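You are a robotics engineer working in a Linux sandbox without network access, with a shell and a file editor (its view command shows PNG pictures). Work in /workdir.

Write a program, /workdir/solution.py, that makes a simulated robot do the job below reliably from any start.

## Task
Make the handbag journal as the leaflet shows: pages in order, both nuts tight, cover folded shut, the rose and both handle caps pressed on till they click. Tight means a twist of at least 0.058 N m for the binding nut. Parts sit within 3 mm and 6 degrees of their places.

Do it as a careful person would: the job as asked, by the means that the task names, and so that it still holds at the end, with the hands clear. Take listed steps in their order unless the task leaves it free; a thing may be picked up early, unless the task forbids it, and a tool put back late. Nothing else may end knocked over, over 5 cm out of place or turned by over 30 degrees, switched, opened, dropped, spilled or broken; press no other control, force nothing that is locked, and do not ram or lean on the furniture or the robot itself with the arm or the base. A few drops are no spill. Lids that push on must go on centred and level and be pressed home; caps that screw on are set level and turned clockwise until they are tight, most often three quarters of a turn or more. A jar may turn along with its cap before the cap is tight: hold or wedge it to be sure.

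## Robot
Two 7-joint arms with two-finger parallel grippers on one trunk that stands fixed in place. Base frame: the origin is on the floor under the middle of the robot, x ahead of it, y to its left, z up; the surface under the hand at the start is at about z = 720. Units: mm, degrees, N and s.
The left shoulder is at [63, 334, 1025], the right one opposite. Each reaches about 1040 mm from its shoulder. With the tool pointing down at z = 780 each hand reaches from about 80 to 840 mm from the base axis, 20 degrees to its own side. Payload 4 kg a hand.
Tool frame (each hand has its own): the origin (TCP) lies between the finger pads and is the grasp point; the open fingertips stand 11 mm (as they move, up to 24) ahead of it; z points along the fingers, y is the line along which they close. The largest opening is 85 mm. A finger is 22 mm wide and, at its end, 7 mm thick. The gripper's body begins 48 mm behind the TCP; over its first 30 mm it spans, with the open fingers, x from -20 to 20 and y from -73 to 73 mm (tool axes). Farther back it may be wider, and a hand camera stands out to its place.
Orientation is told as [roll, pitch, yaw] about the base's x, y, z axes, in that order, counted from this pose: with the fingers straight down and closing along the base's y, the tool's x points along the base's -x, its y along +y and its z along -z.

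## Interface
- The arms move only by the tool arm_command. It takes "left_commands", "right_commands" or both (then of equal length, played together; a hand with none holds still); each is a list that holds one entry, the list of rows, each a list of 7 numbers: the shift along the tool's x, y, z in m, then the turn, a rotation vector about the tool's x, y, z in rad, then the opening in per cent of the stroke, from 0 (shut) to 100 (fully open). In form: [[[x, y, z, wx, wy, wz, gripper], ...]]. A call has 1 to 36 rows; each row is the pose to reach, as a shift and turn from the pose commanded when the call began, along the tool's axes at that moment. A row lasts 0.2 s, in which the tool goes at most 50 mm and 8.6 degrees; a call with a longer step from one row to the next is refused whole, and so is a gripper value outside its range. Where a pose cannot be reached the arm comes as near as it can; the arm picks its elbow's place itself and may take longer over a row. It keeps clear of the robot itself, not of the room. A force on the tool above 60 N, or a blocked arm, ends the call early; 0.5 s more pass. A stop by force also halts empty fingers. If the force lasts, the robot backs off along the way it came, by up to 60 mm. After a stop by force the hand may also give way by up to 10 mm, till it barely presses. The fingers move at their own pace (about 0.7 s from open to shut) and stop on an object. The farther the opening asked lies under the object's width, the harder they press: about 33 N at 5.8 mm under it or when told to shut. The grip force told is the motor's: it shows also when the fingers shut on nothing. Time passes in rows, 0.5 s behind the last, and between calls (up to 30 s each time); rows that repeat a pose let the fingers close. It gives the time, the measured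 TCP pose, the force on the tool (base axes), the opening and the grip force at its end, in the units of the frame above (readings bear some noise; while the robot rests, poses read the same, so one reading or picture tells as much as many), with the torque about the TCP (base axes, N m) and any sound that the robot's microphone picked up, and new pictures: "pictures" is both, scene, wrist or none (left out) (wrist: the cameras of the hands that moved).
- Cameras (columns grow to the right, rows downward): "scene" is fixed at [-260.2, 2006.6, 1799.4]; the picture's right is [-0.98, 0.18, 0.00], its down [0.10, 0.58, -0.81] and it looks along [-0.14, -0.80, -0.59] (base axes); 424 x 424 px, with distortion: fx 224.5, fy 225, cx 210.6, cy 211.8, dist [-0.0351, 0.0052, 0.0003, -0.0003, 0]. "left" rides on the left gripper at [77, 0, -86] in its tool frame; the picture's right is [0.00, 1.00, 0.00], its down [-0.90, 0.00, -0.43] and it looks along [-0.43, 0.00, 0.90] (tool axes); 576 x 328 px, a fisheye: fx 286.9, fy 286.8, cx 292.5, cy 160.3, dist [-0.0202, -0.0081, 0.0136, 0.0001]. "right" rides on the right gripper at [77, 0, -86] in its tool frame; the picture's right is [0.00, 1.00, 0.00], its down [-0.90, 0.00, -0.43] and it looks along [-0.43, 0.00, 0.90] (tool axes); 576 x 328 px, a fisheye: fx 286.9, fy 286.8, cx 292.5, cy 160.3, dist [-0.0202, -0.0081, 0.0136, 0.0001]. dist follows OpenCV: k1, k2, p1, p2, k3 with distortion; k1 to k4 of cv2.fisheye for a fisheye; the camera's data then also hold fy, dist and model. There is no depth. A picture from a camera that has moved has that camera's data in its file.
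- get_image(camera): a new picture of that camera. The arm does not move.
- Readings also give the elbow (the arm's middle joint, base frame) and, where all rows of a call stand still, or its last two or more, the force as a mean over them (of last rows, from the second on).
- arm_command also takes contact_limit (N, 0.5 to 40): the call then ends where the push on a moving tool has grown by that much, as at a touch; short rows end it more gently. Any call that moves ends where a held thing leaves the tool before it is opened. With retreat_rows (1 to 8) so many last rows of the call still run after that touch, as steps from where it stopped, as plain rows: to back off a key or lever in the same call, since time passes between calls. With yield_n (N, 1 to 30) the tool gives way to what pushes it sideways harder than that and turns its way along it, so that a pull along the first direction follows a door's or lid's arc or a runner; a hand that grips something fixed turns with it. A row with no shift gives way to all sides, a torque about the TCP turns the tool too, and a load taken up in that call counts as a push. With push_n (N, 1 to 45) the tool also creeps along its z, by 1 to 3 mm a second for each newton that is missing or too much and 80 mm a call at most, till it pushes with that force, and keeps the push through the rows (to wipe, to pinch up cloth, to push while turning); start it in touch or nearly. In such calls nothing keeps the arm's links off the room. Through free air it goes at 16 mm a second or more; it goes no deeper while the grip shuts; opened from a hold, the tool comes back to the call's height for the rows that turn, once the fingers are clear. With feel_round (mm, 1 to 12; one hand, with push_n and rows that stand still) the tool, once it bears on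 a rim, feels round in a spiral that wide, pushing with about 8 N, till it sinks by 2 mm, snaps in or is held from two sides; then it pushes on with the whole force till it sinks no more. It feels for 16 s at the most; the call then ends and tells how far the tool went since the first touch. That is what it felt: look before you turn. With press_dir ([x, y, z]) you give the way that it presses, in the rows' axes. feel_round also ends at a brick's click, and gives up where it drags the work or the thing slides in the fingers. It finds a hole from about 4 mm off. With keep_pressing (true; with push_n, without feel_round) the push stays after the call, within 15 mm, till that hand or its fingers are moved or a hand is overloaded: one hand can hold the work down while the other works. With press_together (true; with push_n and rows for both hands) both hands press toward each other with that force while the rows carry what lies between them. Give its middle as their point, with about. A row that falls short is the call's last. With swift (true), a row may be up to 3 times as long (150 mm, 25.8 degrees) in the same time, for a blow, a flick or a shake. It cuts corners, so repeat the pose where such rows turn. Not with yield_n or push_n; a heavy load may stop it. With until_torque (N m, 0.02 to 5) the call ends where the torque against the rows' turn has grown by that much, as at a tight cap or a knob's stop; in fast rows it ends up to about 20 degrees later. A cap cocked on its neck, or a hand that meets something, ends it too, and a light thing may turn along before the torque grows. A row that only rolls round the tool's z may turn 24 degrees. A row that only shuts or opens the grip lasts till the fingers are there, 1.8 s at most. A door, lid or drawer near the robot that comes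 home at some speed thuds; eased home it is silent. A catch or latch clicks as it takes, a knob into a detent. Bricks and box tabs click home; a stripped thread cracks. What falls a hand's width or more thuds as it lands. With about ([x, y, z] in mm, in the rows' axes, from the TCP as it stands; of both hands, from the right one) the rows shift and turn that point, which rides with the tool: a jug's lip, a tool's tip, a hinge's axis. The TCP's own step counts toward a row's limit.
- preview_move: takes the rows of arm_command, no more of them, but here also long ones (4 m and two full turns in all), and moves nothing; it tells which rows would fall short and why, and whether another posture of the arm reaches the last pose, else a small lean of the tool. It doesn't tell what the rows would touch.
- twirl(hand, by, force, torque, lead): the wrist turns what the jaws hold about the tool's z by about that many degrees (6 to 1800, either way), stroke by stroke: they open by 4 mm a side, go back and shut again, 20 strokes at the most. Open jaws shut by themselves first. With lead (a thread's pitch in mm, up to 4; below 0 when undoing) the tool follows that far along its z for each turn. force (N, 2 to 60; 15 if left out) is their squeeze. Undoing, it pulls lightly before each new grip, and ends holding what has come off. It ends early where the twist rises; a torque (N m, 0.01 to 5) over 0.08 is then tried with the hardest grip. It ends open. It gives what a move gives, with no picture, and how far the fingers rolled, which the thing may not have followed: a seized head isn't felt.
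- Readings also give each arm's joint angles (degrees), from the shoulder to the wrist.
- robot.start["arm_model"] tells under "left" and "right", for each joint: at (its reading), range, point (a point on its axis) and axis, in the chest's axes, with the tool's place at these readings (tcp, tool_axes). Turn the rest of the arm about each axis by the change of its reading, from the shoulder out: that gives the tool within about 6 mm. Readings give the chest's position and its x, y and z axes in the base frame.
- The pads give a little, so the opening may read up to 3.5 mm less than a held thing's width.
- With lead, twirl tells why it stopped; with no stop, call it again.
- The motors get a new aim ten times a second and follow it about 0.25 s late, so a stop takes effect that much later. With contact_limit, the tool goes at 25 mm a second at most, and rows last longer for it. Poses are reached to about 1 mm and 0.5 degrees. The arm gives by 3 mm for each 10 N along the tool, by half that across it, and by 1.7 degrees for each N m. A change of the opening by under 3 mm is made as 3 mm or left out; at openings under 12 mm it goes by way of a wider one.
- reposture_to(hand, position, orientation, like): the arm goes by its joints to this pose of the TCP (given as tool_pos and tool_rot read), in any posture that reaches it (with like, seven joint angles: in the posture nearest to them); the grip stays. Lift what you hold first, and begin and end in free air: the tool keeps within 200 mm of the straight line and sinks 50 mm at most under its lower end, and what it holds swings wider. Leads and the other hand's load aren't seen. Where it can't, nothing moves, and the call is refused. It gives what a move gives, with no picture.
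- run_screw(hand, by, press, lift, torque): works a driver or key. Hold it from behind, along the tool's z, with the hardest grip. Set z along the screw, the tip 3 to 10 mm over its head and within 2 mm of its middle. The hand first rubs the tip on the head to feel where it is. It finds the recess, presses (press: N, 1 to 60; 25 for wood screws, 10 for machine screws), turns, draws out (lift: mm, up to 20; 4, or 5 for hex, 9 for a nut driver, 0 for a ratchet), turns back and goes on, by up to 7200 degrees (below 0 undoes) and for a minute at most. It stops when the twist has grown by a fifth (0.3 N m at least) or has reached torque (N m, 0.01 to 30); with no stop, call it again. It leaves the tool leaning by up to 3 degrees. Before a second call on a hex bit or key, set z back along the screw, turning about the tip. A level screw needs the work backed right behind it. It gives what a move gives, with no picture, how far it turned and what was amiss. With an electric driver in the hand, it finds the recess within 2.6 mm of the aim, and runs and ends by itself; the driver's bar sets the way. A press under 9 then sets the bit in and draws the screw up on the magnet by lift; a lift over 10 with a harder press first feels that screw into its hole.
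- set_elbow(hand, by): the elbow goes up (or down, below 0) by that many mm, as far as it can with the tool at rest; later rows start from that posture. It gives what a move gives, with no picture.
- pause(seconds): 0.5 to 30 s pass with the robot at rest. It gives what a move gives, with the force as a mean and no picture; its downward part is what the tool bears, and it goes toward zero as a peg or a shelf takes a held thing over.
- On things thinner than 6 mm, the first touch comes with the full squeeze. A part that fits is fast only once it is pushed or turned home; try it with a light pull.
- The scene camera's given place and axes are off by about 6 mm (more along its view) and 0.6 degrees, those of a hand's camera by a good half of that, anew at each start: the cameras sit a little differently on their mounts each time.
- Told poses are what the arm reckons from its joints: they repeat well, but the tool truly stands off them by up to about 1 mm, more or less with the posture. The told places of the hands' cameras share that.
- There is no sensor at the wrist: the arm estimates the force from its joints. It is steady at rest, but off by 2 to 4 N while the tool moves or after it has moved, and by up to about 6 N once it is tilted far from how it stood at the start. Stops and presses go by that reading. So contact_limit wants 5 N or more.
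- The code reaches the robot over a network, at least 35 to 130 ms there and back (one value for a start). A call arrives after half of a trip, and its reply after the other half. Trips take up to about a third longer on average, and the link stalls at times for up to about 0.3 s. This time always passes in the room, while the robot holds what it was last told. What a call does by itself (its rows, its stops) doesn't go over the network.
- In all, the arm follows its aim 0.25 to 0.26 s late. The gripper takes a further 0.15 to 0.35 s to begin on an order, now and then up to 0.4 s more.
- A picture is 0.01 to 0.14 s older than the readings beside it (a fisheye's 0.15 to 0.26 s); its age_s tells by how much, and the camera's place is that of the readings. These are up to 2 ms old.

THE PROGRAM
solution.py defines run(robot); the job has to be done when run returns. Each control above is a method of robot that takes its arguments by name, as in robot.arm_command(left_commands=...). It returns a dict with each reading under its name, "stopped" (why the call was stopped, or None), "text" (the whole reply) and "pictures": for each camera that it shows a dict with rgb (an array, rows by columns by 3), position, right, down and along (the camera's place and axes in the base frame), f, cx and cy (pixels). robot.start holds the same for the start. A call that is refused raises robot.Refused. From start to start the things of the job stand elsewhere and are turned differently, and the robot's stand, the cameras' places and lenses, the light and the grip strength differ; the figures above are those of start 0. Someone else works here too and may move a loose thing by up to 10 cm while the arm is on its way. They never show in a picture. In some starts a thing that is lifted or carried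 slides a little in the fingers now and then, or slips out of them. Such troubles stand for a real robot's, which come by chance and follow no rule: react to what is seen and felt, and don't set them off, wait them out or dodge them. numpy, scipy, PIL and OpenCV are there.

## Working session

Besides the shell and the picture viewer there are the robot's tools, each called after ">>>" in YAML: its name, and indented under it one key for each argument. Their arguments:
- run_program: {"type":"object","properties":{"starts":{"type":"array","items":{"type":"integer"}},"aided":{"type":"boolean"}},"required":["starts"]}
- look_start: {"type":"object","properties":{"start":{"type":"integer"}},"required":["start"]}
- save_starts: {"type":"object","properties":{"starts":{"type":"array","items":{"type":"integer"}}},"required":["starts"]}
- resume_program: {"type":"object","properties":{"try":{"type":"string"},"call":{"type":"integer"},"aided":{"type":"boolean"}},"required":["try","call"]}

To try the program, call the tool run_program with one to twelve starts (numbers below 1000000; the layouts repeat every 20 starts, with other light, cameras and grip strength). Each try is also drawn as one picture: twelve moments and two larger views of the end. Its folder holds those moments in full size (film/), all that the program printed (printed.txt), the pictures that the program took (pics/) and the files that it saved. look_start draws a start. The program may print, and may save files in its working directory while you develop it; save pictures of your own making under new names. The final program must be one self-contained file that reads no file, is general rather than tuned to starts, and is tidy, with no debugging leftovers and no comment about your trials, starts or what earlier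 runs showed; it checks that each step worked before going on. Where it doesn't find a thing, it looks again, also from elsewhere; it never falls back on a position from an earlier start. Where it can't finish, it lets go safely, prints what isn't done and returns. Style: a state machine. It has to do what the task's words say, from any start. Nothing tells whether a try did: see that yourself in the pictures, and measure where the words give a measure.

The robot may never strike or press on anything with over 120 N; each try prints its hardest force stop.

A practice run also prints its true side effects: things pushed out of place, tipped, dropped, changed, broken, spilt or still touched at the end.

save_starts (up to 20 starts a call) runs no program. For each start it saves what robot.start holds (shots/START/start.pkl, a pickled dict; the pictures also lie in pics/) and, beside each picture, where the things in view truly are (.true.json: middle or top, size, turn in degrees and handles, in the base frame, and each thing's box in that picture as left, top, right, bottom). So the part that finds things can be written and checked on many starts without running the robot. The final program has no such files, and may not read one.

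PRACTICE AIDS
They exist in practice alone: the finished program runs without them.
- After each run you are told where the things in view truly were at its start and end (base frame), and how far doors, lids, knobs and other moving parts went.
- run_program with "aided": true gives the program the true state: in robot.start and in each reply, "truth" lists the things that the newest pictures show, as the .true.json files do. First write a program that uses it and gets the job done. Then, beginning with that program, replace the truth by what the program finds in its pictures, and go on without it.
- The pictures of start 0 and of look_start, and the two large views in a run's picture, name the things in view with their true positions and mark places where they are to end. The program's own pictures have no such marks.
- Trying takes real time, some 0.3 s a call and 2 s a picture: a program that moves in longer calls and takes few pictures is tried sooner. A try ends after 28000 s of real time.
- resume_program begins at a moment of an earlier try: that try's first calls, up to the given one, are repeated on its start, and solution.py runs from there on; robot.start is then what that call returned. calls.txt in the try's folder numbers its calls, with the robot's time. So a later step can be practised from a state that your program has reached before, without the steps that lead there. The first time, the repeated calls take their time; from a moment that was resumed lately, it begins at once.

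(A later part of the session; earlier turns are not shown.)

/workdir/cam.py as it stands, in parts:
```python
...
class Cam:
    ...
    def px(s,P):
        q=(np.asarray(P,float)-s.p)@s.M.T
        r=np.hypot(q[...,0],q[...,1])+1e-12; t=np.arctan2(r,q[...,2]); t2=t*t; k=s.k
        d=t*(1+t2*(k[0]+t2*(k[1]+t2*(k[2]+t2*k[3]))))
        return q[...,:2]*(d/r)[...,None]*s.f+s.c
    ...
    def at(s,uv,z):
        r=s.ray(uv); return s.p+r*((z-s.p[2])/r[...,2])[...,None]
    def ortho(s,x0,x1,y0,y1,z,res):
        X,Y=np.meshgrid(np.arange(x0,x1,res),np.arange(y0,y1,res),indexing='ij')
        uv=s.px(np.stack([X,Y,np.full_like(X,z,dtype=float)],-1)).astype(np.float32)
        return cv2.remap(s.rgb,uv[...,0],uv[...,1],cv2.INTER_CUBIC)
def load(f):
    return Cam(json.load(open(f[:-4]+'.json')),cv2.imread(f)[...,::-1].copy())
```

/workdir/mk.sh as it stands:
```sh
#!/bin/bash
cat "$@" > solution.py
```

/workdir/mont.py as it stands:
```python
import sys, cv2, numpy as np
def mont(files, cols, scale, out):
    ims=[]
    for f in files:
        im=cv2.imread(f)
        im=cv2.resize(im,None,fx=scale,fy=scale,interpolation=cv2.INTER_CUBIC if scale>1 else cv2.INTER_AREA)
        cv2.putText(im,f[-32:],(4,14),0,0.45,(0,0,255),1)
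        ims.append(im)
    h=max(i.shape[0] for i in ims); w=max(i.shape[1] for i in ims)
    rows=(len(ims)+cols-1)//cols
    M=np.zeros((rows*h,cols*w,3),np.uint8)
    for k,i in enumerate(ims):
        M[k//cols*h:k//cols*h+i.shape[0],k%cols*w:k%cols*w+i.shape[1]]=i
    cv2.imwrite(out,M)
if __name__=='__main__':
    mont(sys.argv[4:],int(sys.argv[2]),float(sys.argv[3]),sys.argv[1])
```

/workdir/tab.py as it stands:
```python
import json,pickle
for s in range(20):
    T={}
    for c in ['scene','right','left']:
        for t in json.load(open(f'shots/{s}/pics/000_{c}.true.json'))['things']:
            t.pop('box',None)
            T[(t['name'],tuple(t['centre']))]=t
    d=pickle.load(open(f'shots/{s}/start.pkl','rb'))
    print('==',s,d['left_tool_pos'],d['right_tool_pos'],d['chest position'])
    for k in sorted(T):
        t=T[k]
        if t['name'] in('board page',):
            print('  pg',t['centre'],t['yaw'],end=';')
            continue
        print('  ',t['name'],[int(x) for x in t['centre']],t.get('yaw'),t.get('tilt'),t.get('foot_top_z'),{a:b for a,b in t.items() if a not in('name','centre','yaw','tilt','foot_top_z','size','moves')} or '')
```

```bash
cd /workdir
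cat > base.py <<'E'
import numpy as np, cv2
from scipy.spatial.transform import Rotation as Rot
R0=np.diag([-1.,1.,-1.])
def rpy(r,p,y): return Rot.from_euler('xyz',[r,p,y],degrees=True).as_matrix()@R0
def ang(A,B): return np.degrees(Rot.from_matrix(A.T@B).magnitude())
class Arm:
    def __init__(s,robot,name):
        s.robot,s.name=robot,name; s.read(robot.start); s.sync(); s.g=min(100,s.w/0.85)
    def sync(s): s.p,s.R=s.mp.copy(),s.mR.copy()
    def read(s,r):
        s.r=r; n=s.name
        s.mp=np.array(r[n+'_tool_pos'],float); s.mR=rpy(*r[n+'_tool_rot']); s.w=r[n+'_width']
        s.F=np.array(r[n+'_wrist_force']); s.T=np.array(r[n+'_wrist_torque']); s.q=r[n+'_joint angles']
    def rows(s,way,step=45,turn=8):
        out=[];p,R,g=s.p,s.R,s.g
        for (q,Q,h) in way:
            q=p if q is None else np.array(q,float); Q=R if Q is None else Q; h=g if h is None else h
            rv=Rot.from_matrix(R.T@Q).as_rotvec()
            n=max(1,int(np.ceil(max(np.linalg.norm(q-p)/step,np.degrees(np.linalg.norm(rv))/turn))))
            for k in range(1,n+1):
                out.append((p+(q-p)*k/n,R@Rot.from_rotvec(rv*k/n).as_matrix(),h))
            p,R,g=q,Q,h
        return out
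    def run(s,rows,**kw):
        while rows:
            part,rows=rows[:36],rows[36:]
            c=[[*(s.R.T@(p-s.p)/1000),*Rot.from_matrix(s.R.T@R).as_rotvec(),g] for p,R,g in part]
            k=dict(kw)
            if rows: k.pop('pictures',None)
            r=s.robot.arm_command(**{s.name+'_commands':[[list(map(float,x)) for x in c]]},**k)
            s.read(r); s.p,s.R,s.g=part[-1]
            s.short='out of reach' in r['text']
            if r['stopped'] or s.short or 'push_n' in kw:
                s.sync()
                if r['stopped']: break
        return r
    def go(s,p=None,R=None,g=None,step=45,turn=8,**kw):
        return s.run(s.rows([(p,R,g)],step,turn),**kw)
    def show(s,tag=''):
        r=s.r
        extra=[l for l in r['text'].split('\n') if not l.startswith(('left_','right_','time_s','chest','left joints','right joints'))]
        print(tag,s.name[0],r['time_s'],s.mp,r[s.name+'_tool_rot'],'w',s.w,'gf',r[s.name+'_gripper_force'],'F',s.F,'T',s.T,'|'.join(extra))
E
cat > e1.py <<'E'
def look(a,T,yaw,lean,dist):
    R=rpy(0,0,yaw)@R0@rpy(0,lean,0)
    al=R@np.array([-0.43,0,0.903]); c=np.array(T)-al*dist
    return c-R@np.array([77,0,-86.]),R
def run(robot):
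    L,Rr=Arm(robot,'left'),Arm(robot,'right')
    T=[512,66,736]
    for a,sg in ((Rr,-1),(L,1)):
        for yaw,lean,d in ((0,0,200),(0,20,200),(0,-10,170),(-30*sg,0,190),(45*sg,0,190),(90*sg,0,190),(90*sg,20,190),(135*sg,10,200),(180*sg,15,200),(90*sg,15,280),(0,15,280)):
            p,R=look(a,T,yaw,lean,d)
            a.go(p,R); a.go(pictures='wrist'); a.show((yaw,lean,d)); print('   cmd',a.p.round(1),a.q)
        a.go([450,-350 if sg<0 else 450,950],rpy(0,0,0))
    for g in (100,70,50,25,0):
        L.go([480,380,760],rpy(0,0,0),g); L.go(); L.go(pictures='wrist'); L.show('pre')
        L.go([480,380,730],step=2,contact_limit=5); L.show('touch')
        L.go(L.p+[0,0,10])
E
./mk.sh base.py e1.py
```

```text
(no output)
```

>>> run_program:
  starts: [6]

```text
start 6: the program ran to its end; ended at 96 s after 71 calls; force stops 0; side effects: none; picture: runs/005_start6/film.png
truly, at the start (base frame, mm): journal cover middle [512.0, 49.0, 753.0], turned -90.0 degrees; board page middle [347.0, 70.0, 735.0], turned -90.0 degrees; board page middle [347.0, -115.0, 735.0], turned -90.0 degrees; board page middle [347.0, 255.0, 735.0], turned -90.0 degrees; board page middle [347.0, -22.0, 735.0], turned -90.0 degrees; board page middle [347.0, 163.0, 735.0], turned -90.0 degrees; bead handle middle [492.0, -233.0, 738.0], turned -90.0 degrees; binding nut middle [339.0, 335.0, 730.0], turned 73.0 degrees; binding nut middle [590.0, 316.0, 730.0], turned -96.0 degrees; rose button middle [308.0, 392.0, 732.0], turned 0.0 degrees; handle cap middle [263.0, -363.0, 726.0], turned -38.0 degrees; handle cap middle [294.0, -292.0, 732.0], turned 83.0 degrees; journal cover flap middle [512.0, -58.0, 735.0], turned to -0.0 degrees (shut 90.0, open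 0.0); journal cover top strip middle [512.0, -16.0, 735.0], turned to -0.0 degrees (shut 90.0, open 0.0); journal cover front panel middle [512.0, 172.0, 735.0], turned to -0.0 degrees (shut 90.0, open 0.0); handle rest middle [492.0, -246.0, 730.0], turned -90.0 degrees
truly, at the end (base frame, mm): journal cover middle [512.0, 49.0, 753.0], turned -90.0 degrees; board page middle [347.0, 70.0, 735.0], turned -90.0 degrees; board page middle [347.0, -115.0, 735.0], turned -90.0 degrees; board page middle [347.0, 255.0, 735.0], turned -90.0 degrees; board page middle [347.0, -22.0, 735.0], turned -90.0 degrees; board page middle [347.0, 163.0, 735.0], turned -90.0 degrees; bead handle middle [492.0, -233.0, 738.0], turned -90.0 degrees; binding nut middle [339.0, 335.0, 730.0], turned 73.0 degrees; binding nut middle [590.0, 316.0, 730.0], turned -96.0 degrees; rose button middle [308.0, 392.0, 732.0], turned 0.0 degrees; handle cap middle [263.0, -363.0, 726.0], turned -38.0 degrees; handle cap middle [294.0, -292.0, 732.0], turned 83.0 degrees; journal cover front panel middle [512.0, 172.0, 735.0], turned to -0.0 degrees (shut 90.0, open 0.0); handle rest middle [492.0, -246.0, 730.0], turned -90.0 degrees; journal cover spine middle [512.0, 113.0, 735.0], turned to 0.0 degrees (shut 90.0, open 0.0); project board middle [442.0, 70.0, 723.0], turned -90.0 degrees
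truly, parts that move: journal cover flap turns from 90 (shut) to 0 (open) degrees: -0 at the start, -0 to -0 on the way, -0 at the end; journal cover top strip turns from 90 (shut) to 0 (open) degrees: -0 at the start, -0 to -0 on the way, -0 at the end; journal cover front panel turns from 90 (shut) to 0 (open) degrees: -0 at the start, -0 to -0 on the way, -0 at the end; journal cover spine turns from 90 (shut) to 0 (open) degrees: 0 at the start, 0 to 0 on the way, 0 at the end
.12  0.04] 
   cmd [508.3  65.2 821.5] [67.7, 87.5, 108.6, 90.1, -87.2, 108.5, -175.2]
(180, 15, 200) l 58.6 [508.3  65.2 821.5] [0.2, -0.1, 18.6] w 85.2 gf 0.1 F [ 0.  -0.2  0. ] T [ 0.   -0.11  0.05] 
   cmd [508.3  65.2 821.5] [67.7, 87.5, 108.6, 90.1, -87.2, 108.5, -175.2]
(90, 15, 280) l 60.2 [508.3  65.2 821.5] [0.2, -0.1, 18.6] w 85.2 gf 0.0 F [-0.2 -0.2  0.1] T [ 0.   -0.13  0.06] 
   cmd [508.3  65.2 821.5] [67.7, 87.5, 108.6, 90.1, -87.2, 108.5, -175.2]
(0, 15, 280) l 62.2 [513.2  65.4 908.9] [-0.1, 14.9, 0.0] w 85.2 gf 0.2 F [0.2 1.9 0.1] T [-0.5   0.13 -0.18] 
   cmd [513.3  66.  908.4] [56.6, 68.6, 89.2, 66.8, -66.9, 112.2, -167.9]
pre l 67.9 [479.5 379.6 758.8] [-0.2, 0.0, 0.1] w 85.2 gf 0.0 F [0.1 0.4 0.5] T [-0.16 -0.01  0.04] 
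touch l 71.3 [479.8 379.3 736.8] [-0.1, 0.0, 0.1] w 85.2 gf 0.1 F [-1.4  0.8 -0.3] T [-0.11 -0.21  0.23] stopped in row 14 (left hand): the force on the tool changed by as much as was asked; the commanded pose now lies on the row's line, as far along as the tool got
pre l 74.9 [479.3 380.  759.8] [-0.2, 0.0, 0.1] w 59.2 gf 0.0 F [ 0.   0.4 -0.1] T [-0.05 -0.14 -0.13] 
touch l 77.6 [479.7 380.  744.9] [-0.1, 0.0, 0.1] w 59.2 gf 0.6 F [-1.1  1.5  0. ] T [-0.37 -0.28  0.02] stopped in row 10 (left hand): the force on the tool changed by as much as was asked; the commanded pose now lies on the row's line, as far along as the tool got
pre l 81.2 [480.  379.6 759.7] [-0.2, -0.1, 0.1] w 42.5 gf 0.1 F [-0.5  0.9 -0.1] T [-0.25 -0.32 -0.27] 
touch l 83.5 [480.3 380.4 748.3] [-0.2, 0.0, 0.1] w 42.5 gf 0.0 F [0.2 0.3 0.7] T [-0.11 -0.01  0.16] stopped in row 9 (left hand): the force on the tool changed by as much as was asked; the commanded pose now lies on the row's line, as far along as the tool got
pre l 87.2 [480.1 379.4 759.8] [0.2, 0.0, -0.2] w 21.1 gf 0.1 F [-0.1 -1.4 -1.6] T [ 0.1  -0.09 -0.09] 
touch l 89.1 [480.  380.  750.1] [0.2, 0.0, -0.2] w 21.1 gf 0.0 F [-1.1 -0.7  0.1] T [ 0.11 -0.2   0.1 ] stopped in row 7 (left hand): the force on the tool changed by as much as was asked; the commanded pose now lies on the row's line, as far along as the tool got
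pre l 92.8 [480.3 379.5 759.8] [0.2, 0.0, -0.2] w 0.0 gf 24.0 F [-2.4  0.7 -0.4] T [-0.14 -0.36 -0.24] 
touch l 94.9 [480.4 379.4 749.9] [0.2, 0.0, -0.2] w 0.0 gf 24.0 F [-1.5  1.7 -0.2] T [-0.34 -0.23  0.08] stopped in row 8 (left hand): the force on the tool changed by as much as was asked; the commanded pose now lies on the row's line, as far along as the tool got
```

```bash
cd /workdir; head -42 runs/005_start6/printed.txt | sed 's/ w 85.*\] T \[[^]]*\]//' | cut -c1-330; ls runs/005_start6/pics/*.png | wc -l
```

```text
(0, 0, 200) r 4.3 [502.5  65.9 830.2] [0.0, 0.0, 0.0] 
   cmd [503.   66.  830.6] [31.4, 52.0, -21.2, 69.4, 18.8, 62.0, 126.0]
(0, 20, 200) r 6.5 [535.8  66.1 827.8] [0.2, 19.9, 0.0] 
   cmd [535.9  66.  828. ] [28.6, 71.1, -25.4, 30.2, 11.1, 96.3, 139.0]
(0, -10, 170) r 8.8 [503.8  66.1 803.1] [-0.2, -9.9, 0.0] 
   cmd [504.1  66.  803.2] [34.6, 50.0, -19.7, 80.5, 30.4, 48.4, 113.4]
(30, 0, 190) r 11.0 [507.3  63.4 821.2] [0.1, 0.1, 29.9] 
   cmd [507.9  63.6 821.6] [25.8, 55.4, -33.1, 69.0, 29.9, 63.9, 149.6]
(-45, 0, 190) r 14.4 [508.7  69.1 821.6] [-0.2, 0.3, -45.0] 
   cmd [508.7  69.3 821.6] [33.6, 52.7, -16.4, 68.0, 14.6, 61.4, 84.2]
(-90, 0, 190) r 17.0 [512.1  70.9 821.7] [0.0, 0.1, -90.0] 
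   cmd [512.   70.7 821.6] [39.4, 51.9, -4.3, 67.6, 3.8, 60.7, 46.1]
(-90, 20, 190) r 20.4 [511.8  41.2 817.8] [-0.2, 19.9, -89.9] 
   cmd [512.   41.1 818. ] [19.4, 46.5, -18.6, 87.9, -6.1, 36.9, 63.5]
(-135, 10, 200) r 23.9 [506.9  60.5 830.8] [-0.1, 10.2, -134.9] 
   cmd [506.7  60.7 830.7] [45.0, 43.8, 7.6, 84.4, -9.2, 42.3, 11.5]
(-180, 15, 200) r 26.5 [496.7  65.7 829.2] [-0.2, 15.0, 179.9] 
   cmd [496.2  66.  829.7] [64.8, 45.9, 29.4, 86.9, -15.6, 41.0, -34.5]
(-90, 15, 280) r 31.1 [511.8  65.1 908.1] [0.1, 15.0, -89.8] 
   cmd [512.   64.7 908.4] [29.0, 40.5, -10.4, 76.5, -6.5, 54.6, 57.1]
(0, 15, 280) r 34.9 [513.2  65.3 908.5] [0.2, 15.2, -0.1] 
   cmd [513.3  66.  908.4] [28.1, 59.6, -28.1, 40.7, 13.1, 94.0, 134.0]
(0, 0, 200) l 42.2 [503.4  66.3 830.5] [0.0, 0.0, 0.0] 
   cmd [503.   66.  830.6] [61.9, 51.5, 56.5, 90.7, -46.6, 63.9, -173.8]
(0, 20, 200) l 44.3 [535.8  66.3 827.5] [0.1, 20.0, 0.0] 
   cmd [535.9  66.  828. ] [47.7, 68.8, 65.3, 59.3, -57.3, 101.3, -175.4]
(0, -10, 170) l 46.6 [504.4  66.3 803.5] [0.0, -10.1, 0.0] 
   cmd [504.1  66.  803.2] [74.4, 62.1, 74.6, 101.9, -68.2, 61.4, -159.2]
(-30, 0, 190) l 48.8 [508.1  68.4 821.6] [0.0, 0.1, -29.9] 
   cmd [507.9  68.4 821.6] [65.5, 59.3, 68.9, 90.4, -57.5, 71.9, -136.5]
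(45, 0, 190) l 52.3 [508.3  65.2 821.5] [0.2, -0.1, 18.6] 
   cmd [508.2  65.2 821.3] [67.7, 87.5, 108.6, 90.1, -87.2, 108.5, -175.2]
(90, 0, 190) l 53.9 [508.3  65.2 821.5] [0.2, -0.1, 18.6] 
   cmd [508.3  65.2 821.5] [67.7, 87.5, 108.6, 90.1, -87.2, 108.5, -175.2]
(90, 20, 190) l 55.5 [508.3  65.2 821.5] [0.2, -0.1, 18.6] 
   cmd [508.3  65.2 821.5] [67.7, 87.5, 108.6, 90.1, -87.2, 108.5, -175.2]
(135, 10, 200) l 57.0 [508.3  65.2 821.5] [0.2, -0.1, 18.6] 
   cmd [508.3  65.2 821.5] [67.7, 87.5, 108.6, 90.1, -87.2, 108.5, -175.2]
(180, 15, 200) l 58.6 [508.3  65.2 821.5] [0.2, -0.1, 18.6] 
   cmd [508.3  65.2 821.5] [67.7, 87.5, 108.6, 90.1, -87.2, 108.5, -175.2]
(90, 15, 280) l 60.2 [508.3  65.2 821.5] [0.2, -0.1, 18.6] 
   cmd [508.3  65.2 821.5] [67.7, 87.5, 108.6, 90.1, -87.2, 108.5, -175.2]
30
```

```bash
cd /workdir
cat > ba.py <<'E'
import numpy as np, cv2, glob, sys
from cam import *
from scipy.optimize import least_squares
from scipy.spatial.transform import Rotation as Rot
import copy
np.set_printoptions(suppress=True,linewidth=200)
def corr(c,x):
    d=copy.copy(c); d.p=c.p+x[:3]@c.M; d.M=Rot.from_rotvec(x[3:6]/100).as_matrix()@c.M
    d.f=c.f*(1+x[7]/100); d.c=c.c+x[8:10]; d.k=c.k+[x[10]/100,0,0,0]; return d
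if __name__=='__main__':
  for free in (0,1):
    fs=sorted(glob.glob('runs/005_start6/pics/*right.png'))[1:]
    C=[load(f) for f in fs]
    x0,x1,y0,y1,res=430,595,-95,225,0.4
    x=np.zeros(11); x[6]=736
    for it in range(3):
        D=[corr(c,x) for c in C]
        O=[d.ortho(x0,x1,y0,y1,x[6],res) for d in D]
        ref=1; obs=[]
        for i in range(20,O[0].shape[0]-20,25):
            for j in range(20,O[0].shape[1]-20,25):
                t=O[ref][i-18:i+19,j-18:j+19]
                h=cv2.cvtColor(t,cv2.COLOR_RGB2HSV)
                if ((h[...,0]>35)&(h[...,0]<100)&(h[...,1]>30)).mean()<0.3: continue
                for k in range(len(C)):
                    if k==ref: continue
                    m=20 if it==0 else 4
                    if i-18-m<0 or j-18-m<0: continue
                    w=O[k][i-18-m:i+19+m,j-18-m:j+19+m]
                    if w.shape[:2]!=(37+2*m,37+2*m): continue
                    s=cv2.matchTemplate(w,t,cv2.TM_CCOEFF_NORMED); a,b=np.unravel_index(s.argmax(),s.shape)
                    if s.max()<0.8 or not(0<a<2*m and 0<b<2*m): continue
                    da=.5*(s[a-1,b]-s[a+1,b])/(s[a-1,b]+s[a+1,b]-2*s[a,b]); db=.5*(s[a,b-1]-s[a,b+1])/(s[a,b-1]+s[a,b+1]-2*s[a,b])
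                    P=np.array([x0+i*res,y0+j*res,x[6]]); Q=P+res*np.array([a+da-m,b+db-m,0])
                    obs.append((k,*D[ref].px(P),*D[k].px(Q)))
        obs=np.array(obs)
        def f(x):
            D=[corr(c,x) for c in C]; P=D[ref].at(obs[:,1:3],x[6]); r=np.zeros((len(obs),2))
            for k in range(len(C)):
                s=obs[:,0]==k
                if s.any(): r[s]=D[k].px(P[s])-obs[s,3:5]
            return np.r_[r.ravel(),x[:3]/3,x[3:6]/0.6,x[7:]*(0.1 if free else 1000)]
        S=least_squares(f,x,loss='soft_l1',f_scale=0.5); x=S.x
        r=f(x)[:-10].reshape(-1,2)
    print(len(obs),x.round(2),np.median(abs(r),0))
    for k in range(len(C)):
            s=obs[:,0]==k
            if s.any() and it==2: print('  ',k,s.sum(),r[s].mean(0).round(2),r[s].std(0).round(2))
    np.save(f'cal6_{free}.npy',x)
E
python3 ba.py
```

```text
2554 [ -0.98   0.34  -3.51   0.35  -1.03   0.2  733.95   0.     0.     0.    -0.  ] [0.12258902 0.13525247]
   0 276 [0.26 0.81] [0.37 0.18]
   2 267 [ 0.04 -0.19] [0.1  0.16]
   3 238 [-0.19 -0.22] [0.11 0.14]
   4 232 [-0.12 -0.02] [0.17 0.16]
   5 226 [0.06 0.13] [0.22 0.12]
   6 233 [-0.18  0.13] [0.19 0.26]
   7 248 [ 0.04 -0.01] [0.14 0.16]
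   8 260 [-0.18 -0.13] [0.18 0.15]
   9 286 [ 0.14 -0.02] [0.13 0.13]
   10 288 [ 0.02 -0.01] [0.08 0.13]
2493 [ -1.01   0.24  -3.15   0.5   -1.18   0.18 733.85   0.89   0.37   0.31  -0.64] [0.10976866 0.12725513]
   0 271 [0.26 0.79] [0.37 0.18]
   2 261 [ 0.04 -0.21] [0.14 0.17]
   3 237 [-0.16 -0.21] [0.16 0.18]
   4 224 [-0.14  0.  ] [0.14 0.14]
   5 219 [0.06 0.15] [0.19 0.08]
   6 220 [-0.17  0.15] [0.19 0.19]
   7 243 [ 0.05 -0.  ] [0.12 0.14]
   8 256 [-0.2  -0.12] [0.17 0.16]
   9 279 [ 0.11 -0.05] [0.12 0.11]
   10 283 [-0.   -0.05] [0.07 0.12]
```

```bash
cd /workdir; cat > m1.py <<'E'
from ba import *
fs=sorted(glob.glob('runs/005_start6/pics/*right.png'))[1:]
x=np.load('cal6_0.npy'); D=[corr(load(f),x) for f in fs]
x0,y0,res=425,-95,0.2
O=[]
for d in D[1:9]:
    o=d.ortho(x0,600,y0,235,x[6],res).astype(np.float32); bad=o.max(2)<70
    bad=cv2.dilate(cv2.morphologyEx(bad.astype(np.uint8),cv2.MORPH_OPEN,np.ones((45,45))),np.ones((15,15)))>0
    o[bad]=np.nan; O.append(o)
M=np.nan_to_num(np.nanmedian(O,0)).astype(np.uint8)
cv2.imwrite('cover_ortho.png',M[...,::-1])
P=cv2.GaussianBlur(M[...,0].astype(np.float32)+M[...,2]-2.*M[...,1],(0,0),6)
from scipy import ndimage as ni
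pk=np.argwhere((P==ni.maximum_filter(P,70))&(P>40))
for i,j in sorted(pk.tolist(),key=lambda a:(a[1]//60,a[0])): print((round(x0+i*res,1),round(y0+j*res,1),int(P[i,j])),end=' ')
G=cv2.GaussianBlur(M.mean(2).astype(np.float32),(0,0),8)
print()
for i,j in np.argwhere((G==ni.minimum_filter(G,70))&(G<60)&(G>0)): print('dark',x0+i*res,y0+j*res)
V=M[...,::-1].copy()
for a in range(430,600,10): cv2.putText(V,str(a),(0,int((a-x0)/res)+4),0,.4,(255,255,255)); cv2.line(V,(28,int((a-x0)/res)),(38,int((a-x0)/res)),(255,255,255))
for a in range(-90,235,10): cv2.putText(V,str(a),(int((a-y0)/res)-10,10),0,.4,(255,255,255)); cv2.line(V,(int((a-y0)/res),12),(int((a-y0)/res),22),(255,255,255))
cv2.imwrite('view/a.png',V)
E
python3 m1.py 2>/dev/null
```

```text
(501.2, -86.8, 63) (475.2, -62.8, 93) (501.0, -62.8, 88) (527.4, -62.6, 96) (537.2, -62.2, 91) (501.2, -38.2, 74) (558.6, -36.0, 67) (470.2, -28.2, 68) (532.2, -28.0, 74) (501.0, -10.6, 74) (558.8, -8.0, 73) (439.4, 5.8, 62) (465.4, 6.0, 81) (499.8, 8.2, 96) (527.4, 5.8, 75) (554.8, 8.0, 111) (465.4, 31.0, 111) (484.2, 31.0, 40) (527.4, 30.8, 116) (496.6, 37.0, 90) (524.0, 39.2, 121) (558.0, 37.0, 82) (460.2, 54.8, 42) (465.4, 67.8, 107) (477.4, 62.0, 41) (492.8, 69.8, 123) (496.2, 61.4, 121) (527.4, 68.0, 92) (554.6, 70.0, 120) (465.2, 92.0, 107) (508.4, 93.0, 40) (527.2, 91.8, 113) (584.0, 93.2, 85) (495.6, 100.6, 70) (557.4, 100.6, 57) (464.6, 117.8, 116) (490.4, 111.8, 41) (526.6, 118.0, 99) (583.8, 119.2, 82) (440.6, 129.8, 96) (464.6, 130.4, 117) (499.0, 132.4, 124) (526.8, 130.4, 108) (552.4, 130.2, 117) (562.8, 130.2, 111) (507.8, 155.8, 40) (557.4, 147.6, 42) (569.6, 155.8, 42) (469.8, 161.2, 133) (495.4, 161.2, 136) (521.4, 161.0, 133) (531.2, 161.0, 131) (557.6, 161.0, 123) (464.2, 192.2, 101) (491.0, 191.8, 121) (500.0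, 192.2, 123) (526.4, 192.0, 116) (552.6, 192.0, 122) (562.0, 191.6, 119) (526.6, 216.8, 94) (464.4, 217.2, 92) 
dark 512.0 197.0
dark 512.4 -60.6
```

View /workdir/view/a.png

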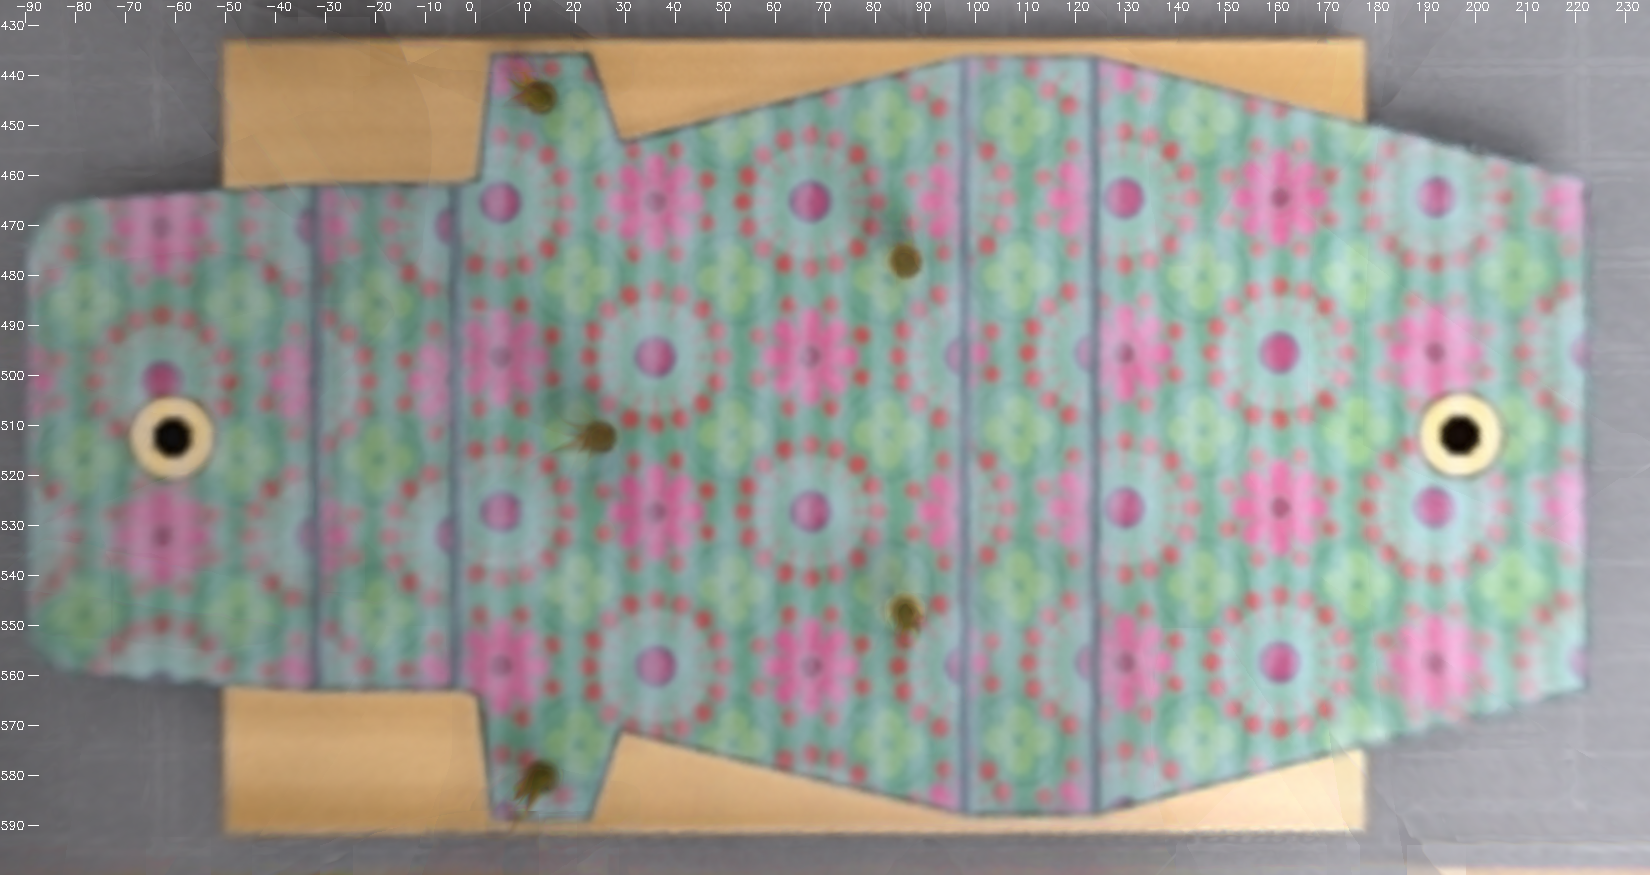

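```bash
cd /workdir; cat > m2.py <<'E'
from ba import *
x=np.load('cal6_0.npy')
d=corr(load('runs/004_start6/pics/007_right.png'),x)
tiles=[]
for (px,py) in ((512.2,25),(477.2,86),(547.3,86),(444.2,13)):
    Y,Z=np.meshgrid(np.arange(-9,9,.07),np.arange(40,-4,-.07))
    uv=d.px(np.stack([np.full_like(Y,px),py+Y,x[6]+Z],-1)).astype(np.float32)
    t=cv2.remap(d.rgb,uv[...,0],uv[...,1],cv2.INTER_CUBIC)[...,::-1].copy()
    for z in range(0,40,5): cv2.putText(t,'-%d'%z,(0,int((40-z)/.07)+4),0,.45,(0,0,0))
    for y in range(-5,6,1): cv2.line(t,(int((y+9)/.07),0),(int((y+9)/.07),12 if y%5==0 else 6),(0,0,0))
    tiles.append(t)
A=np.hstack(tiles)
d=corr(load('runs/004_start6/pics/010_right.png'),x)
def grid(d,x0,x1,y0,y1,z,res):
    V=d.ortho(x0,x1,y0,y1,z,res)[...,::-1].copy()
    for a in range(x0+10,x1,10): cv2.putText(V,str(a),(0,int((a-x0)/res)+4),0,.4,(255,255,255)); cv2.line(V,(28,int((a-x0)/res)),(38,int((a-x0)/res)),(255,255,255))
    for a in range(y0+10,y1,10): cv2.putText(V,str(a),(int((a-y0)/res)-10,10),0,.4,(255,255,255)); cv2.line(V,(int((a-y0)/res),12),(int((a-y0)/res),22),(255,255,255))
    return V
B=grid(d,290,410,30,110,735.4,0.2)
d=corr(load('runs/005_start6/pics/'+sorted(glob.glob('runs/005_start6/pics/*right.png'))[-1].split('/')[-1]),x)
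d2=corr(load('runs/004_start6/pics/013_right.png'),x)
Cc=grid(d2,410,580,-300,-160,740,0.2); Dd=grid(d,410,580,-300,-160,740,0.2)
W=np.zeros((1480,1440,3),np.uint8); W[:A.shape[0],:A.shape[1]]=A; W[:600,1035:1435]=B; W[630:,:700]=Cc; W[630:,720:1420]=Dd
cv2.imwrite('view/a.png',W)
E
python3 m2.py
```

```text
(no output)
```

View /workdir/view/a.png

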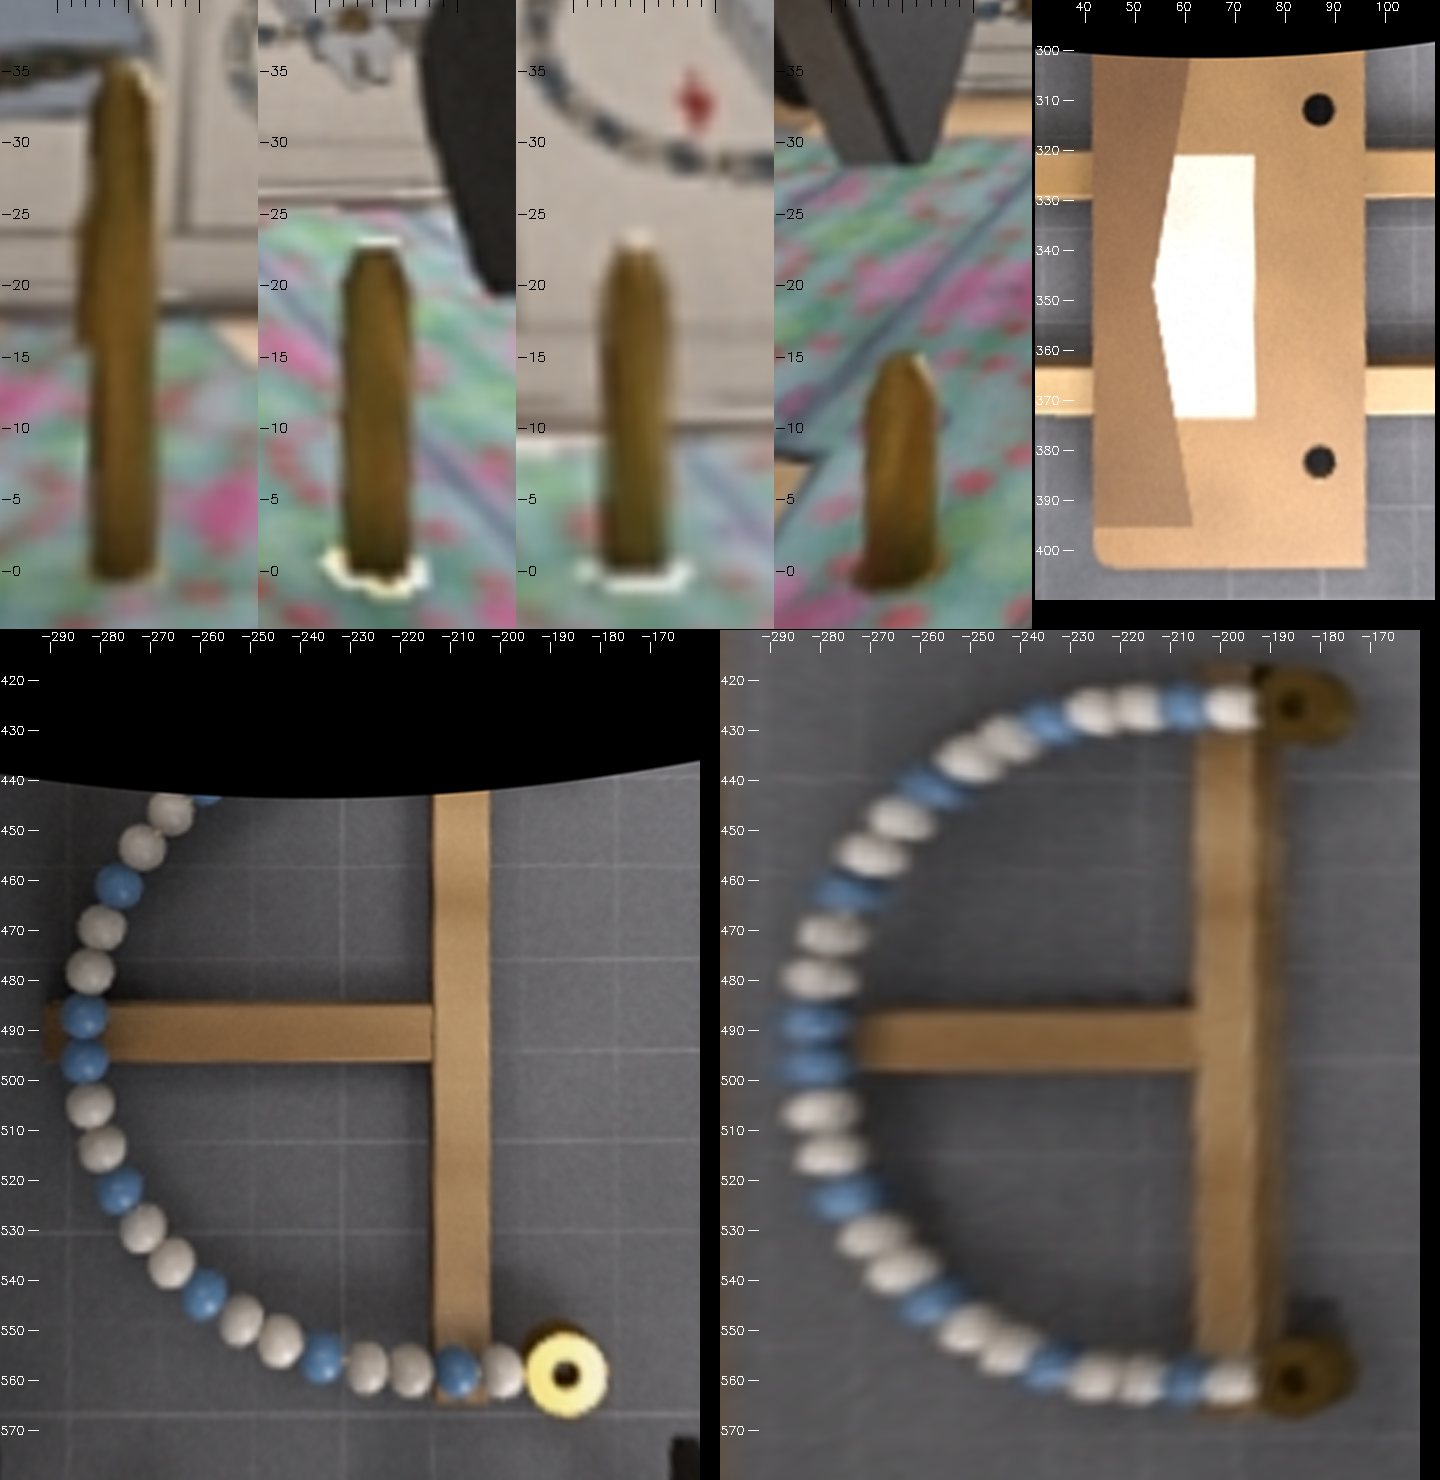

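```bash
cd /workdir
cat >> base.py <<'E'
def tip(w): return 24.3-57.15*(1-np.cos(np.arcsin(w/114.3-0.094)))
E
cat > e1.py <<'E'
def truth(r,names):
    for t in r.get('truth',[]):
        if any(n in t['name'] for n in names): print('    ',t['name'],t['centre'],t.get('yaw',''),t.get('tilt',''),t.get('now',''))
def run(robot):
    L,Rr=Arm(robot,'left'),Arm(robot,'right')
    for a,g in ((40,100),(50,100),(60,100),(45,40)):
        w=g*.85; R=rpy(-a,0,0); off=R@[0,w/2+7,tip(w)]
        L.go(np.array([500,290,750])-off,R,g); L.go(np.array([500,290,745])-off);L.go()
        L.go(np.array([500,290,718])-off,step=2,contact_limit=5); print(a,g,'corner z',(L.mp+L.mR@[0,w/2+7,tip(w)]).round(1),L.short,L.q)
        L.go(L.p+[0,0,15])
    R=rpy(45,0,0); Rr.go([512,-60,800],R,0); Rr.go(np.array([512,-20,742])-R@[0,-7,24],R,0,pictures='wrist'); Rr.show()
    Rr.go(Rr.p+[0,0,-10],step=2,contact_limit=5); Rr.show()
    Rr.go(Rr.p+[0,0,-2]); Rr.show()
    R=rpy(-50,0,0); off=R@[0,42.5,tip(85)]
    def P(u,z): return np.array([512,49+u,734.8+z])-off
    L.go(P(185,10),R,100); L.go(P(185,-2.3),step=5,pictures='wrist'); L.show()
    L.go(P(172,-2.3),step=3,pictures='wrist'); L.show()
    def arc(c,r,a): return P(c[0]+r*np.cos(np.radians(a)),c[1]+r*np.sin(np.radians(a)))
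    A=(51,0);B=(51,26)
    def seg(pts):
        r=L.run([(p,R,L.g) for p in pts],pictures='wrist'); L.show(); truth(r,['cover'])
    seg([arc(A,r,a) for r,a in ((119,0),(116,2),(112,5),(108,10),(104,15),(100,20),(98,25),(96,30))])
    seg([arc(A,r,a) for r,a in ((94,40),(92,50),(90,60),(88,70),(86,80),(84,90))])
    seg([arc(B,58,a) for a in (100,110,120,130,140,150,160)])
    seg([arc(B,58,a) for a in (165,170,174,177)])
    seg([arc(B,58,a) for a in (170,160,150,140)])
    r=robot.pause(seconds=5); r=robot.get_image(camera='left'); truth(r,['cover'])
    seg([arc(B,58,a) for a in (130,120,110,100,90)])
E
./mk.sh base.py e1.py
```

```text
(no output)
```

>>> run_program:
  starts: [6]
  aided: true

```text
start 6: the program ran to its end; ended at 54 s after 35 calls; force stops 0; side effects: hj cover front is still touched; hj cover strip is still touched; picture: runs/006_start6/film.png
truly, at the start (base frame, mm): journal cover middle [512.0, 49.0, 753.0], turned -90.0 degrees; board page middle [347.0, 70.0, 735.0], turned -90.0 degrees; board page middle [347.0, -115.0, 735.0], turned -90.0 degrees; board page middle [347.0, 255.0, 735.0], turned -90.0 degrees; board page middle [347.0, -22.0, 735.0], turned -90.0 degrees; board page middle [347.0, 163.0, 735.0], turned -90.0 degrees; bead handle middle [492.0, -233.0, 738.0], turned -90.0 degrees; binding nut middle [339.0, 335.0, 730.0], turned 73.0 degrees; binding nut middle [590.0, 316.0, 730.0], turned -96.0 degrees; rose button middle [308.0, 392.0, 732.0], turned 0.0 degrees; handle cap middle [263.0, -363.0, 726.0], turned -38.0 degrees; handle cap middle [294.0, -292.0, 732.0], turned 83.0 degrees; journal cover flap middle [512.0, -58.0, 735.0], turned to -0.0 degrees (shut 90.0, open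 0.0); journal cover top strip middle [512.0, -16.0, 735.0], turned to -0.0 degrees (shut 90.0, open 0.0); journal cover front panel middle [512.0, 172.0, 735.0], turned to -0.0 degrees (shut 90.0, open 0.0); handle rest middle [492.0, -246.0, 730.0], turned -90.0 degrees
truly, at the end (base frame, mm): journal cover middle [513.0, 49.0, 753.0], turned -90.0 degrees; board page middle [347.0, 70.0, 735.0], turned -90.0 degrees; board page middle [347.0, -115.0, 735.0], turned -90.0 degrees; board page middle [347.0, 255.0, 735.0], turned -90.0 degrees; board page middle [347.0, -22.0, 735.0], turned -90.0 degrees; board page middle [347.0, 163.0, 735.0], turned -90.0 degrees; bead handle middle [492.0, -233.0, 738.0], turned -90.0 degrees; binding nut middle [339.0, 335.0, 730.0], turned 73.0 degrees; rose button middle [308.0, 392.0, 732.0], turned 0.0 degrees; handle cap middle [263.0, -363.0, 726.0], turned -38.0 degrees; handle cap middle [294.0, -292.0, 732.0], turned 83.0 degrees; journal cover top strip middle [513.0, -16.0, 735.0], turned to -0.0 degrees (shut 90.0, open 0.0); journal cover flap middle [513.0, -58.0, 735.0], turned to 0.1 degrees (shut 90.0, open 0.0); journal cover front panel middle [513.0, 102.0, 805.0], turned to 29.5 degrees (shut 90.0, open 0.0); pressing block middle [513.0, 66.0, 730.0], turned -90.0 degrees; journal cover spine middle [513.0, 105.0, 747.0], turned to 69.8 degrees (shut 90.0, open 0.0)
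truly, parts that move: journal cover flap turns from 90 (shut) to 0 (open) degrees: -0 at the start, -0 to 0.1 on the way, 0.1 at the end; journal cover top strip turns from 90 (shut) to 0 (open) degrees: -0 at the start, -0 to 9.6 on the way, -0 at the end; journal cover front panel turns from 90 (shut) to 0 (open) degrees: -0 at the start, -0 to 56.4 on the way, 29.5 at the end; journal cover spine turns from 90 (shut) to 0 (open) degrees: 0 at the start, 0 to 75.3 on the way, 69.8 at the end
.8 F [ 0.7 -1.   9.4] T [-0.17  0.27  0.3 ] 
 l 35.8 [511.9 215.8 771.5] [-50.0, -0.3, -0.2] w 84.9 gf 0.1 F [ 2.4  2.3 -0.7] T [-0.5   0.28 -0.08] 
 l 37.3 [511.5 202.5 771.5] [-49.9, -0.3, -0.2] w 84.9 gf 0.0 F [2.4 1.7 0. ] T [-0.22  0.34 -0.21] 
 l 39.5 [512.  164.2 821.6] [-49.9, -0.3, -0.2] w 84.9 gf 0.4 F [ 1.8  0.9 -0.5] T [-0.44  0.31 -0.23] 
     journal cover [512.0, 45.0, 761.0] -90.0 10 
     journal cover top strip [512.0, -16.0, 735.0]   9.6
     journal cover flap [512.0, -58.0, 735.0]   0.1
     journal cover front panel [512.0, 164.0, 782.0]   8.0
     journal cover spine [512.0, 111.0, 756.0]   9.8
 l 41.3 [510.9  81.3 858.1] [-49.8, -0.3, -0.2] w 84.9 gf 0.6 F [ 2.2  0.7 -0.7] T [-0.2   0.33 -0.09] 
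     journal cover [512.0, 46.0, 760.0] -90.0 8 
     journal cover top strip [513.0, -16.0, 735.0]   8.3
     journal cover flap [512.0, -58.0, 735.0]   0.1
     journal cover front panel [512.0, 100.0, 821.0]   8.4
     journal cover spine [512.0, 101.0, 762.0]   75.3
 l 43.3 [511.3  26.5 819.8] [-49.8, -0.3, -0.3] w 84.9 gf 0.6 F [2.8 2.3 0.4] T [-0.41  0.41 -0.15] 
     journal cover [513.0, 49.0, 753.0] -90.0 0 
     journal cover top strip [513.0, -16.0, 735.0]   -0.0
     journal cover flap [512.0, -58.0, 735.0]   0.1
     journal cover front panel [513.0, 48.0, 776.0]   45.2
 l 44.7 [512.2  26.5 804.6] [-49.5, -0.2, 0.0] w 85.6 gf 0.7 F [0.7 5.4 4.4] T [-0.05  0.12  0.01] 
     journal cover [513.0, 49.0, 752.0] -90.0 0 
     journal cover top strip [513.0, -16.0, 735.0]   -0.0
     journal cover flap [512.0, -58.0, 735.0]   0.1
     journal cover front panel [513.0, 45.0, 768.0]   56.4
 l 46.9 [511.   36.2 837.1] [-50.0, -0.1, -0.1] w 84.9 gf 0.2 F [ 1.1  0.8 -0.7] T [-0.42  0.09 -0.07] 
     journal cover [513.0, 49.0, 753.0] -90.0 0 
     journal cover top strip [513.0, -16.0, 735.0]   -0.0
     journal cover flap [513.0, -58.0, 735.0]   0.1
     journal cover front panel [513.0, 61.0, 791.0]   36.9
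     journal cover [513.0, 49.0, 753.0] -90.0 0 
     journal cover top strip [513.0, -16.0, 735.0]   -0.0
     journal cover flap [513.0, -58.0, 735.0]   0.1
     journal cover front panel [513.0, 61.0, 791.0]   37.4
 l 54.1 [511.7  80.4 857.8] [-50.1, -0.2, -0.1] w 84.9 gf 0.1 F [ 1.3  3.3 -0.4] T [-0.53  0.12 -0.03] 
     journal cover [513.0, 49.0, 753.0] -90.0 0 
     journal cover top strip [513.0, -16.0, 735.0]   -0.0
     journal cover flap [513.0, -58.0, 735.0]   0.1
     journal cover front panel [513.0, 102.0, 805.0]   29.5
```

```bash
cd /workdir; head -8 runs/006_start6/printed.txt | cut -c1-220;  python3 mont.py view/a.png 3 1 $(ls runs/006_start6/pics/*left.png | tail -n 9)
```

```text
40 100 corner z [499.8 291.7 722.7] False [-8.1, 51.9, 12.7, 104.8, -60.2, 58.6, -114.2]
50 100 corner z [500.5 291.6 719.6] False [-15.0, 57.0, 10.2, 100.8, -60.5, 66.9, -109.7]
60 100 corner z [500.6 289.4 724.9] False [-21.0, 62.5, 7.5, 96.1, -60.0, 75.9, -107.2]
45 40 corner z [499.9 288.9 724.9] False [-14.2, 55.8, 12.3, 100.9, -58.8, 64.9, -111.0]
 r 30.4 [511.8 -32.1 763.4] [45.1, 0.0, 0.0] w 0.0 gf 25.3 F [ 0.1 -0.9  3.1] T [-0.18 -0.05  0.1 ] 
 r 32.0 [511.9 -32.2 755.4] [45.1, 0.0, 0.0] w 0.0 gf 26.2 F [ 1.1 -0.5  6.2] T [-0.18  0.27  0.3 ] 
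 r 32.8 [512.  -32.2 755.3] [45.1, -0.1, 0.0] w 0.0 gf 25.8 F [ 0.7 -1.   9.4] T [-0.17  0.27  0.3 ] 
 l 35.8 [511.9 215.8 771.5] [-50.0, -0.3, -0.2] w 84.9 gf 0.1 F [ 2.4  2.3 -0.7] T [-0.5   0.28 -0.08] 
```

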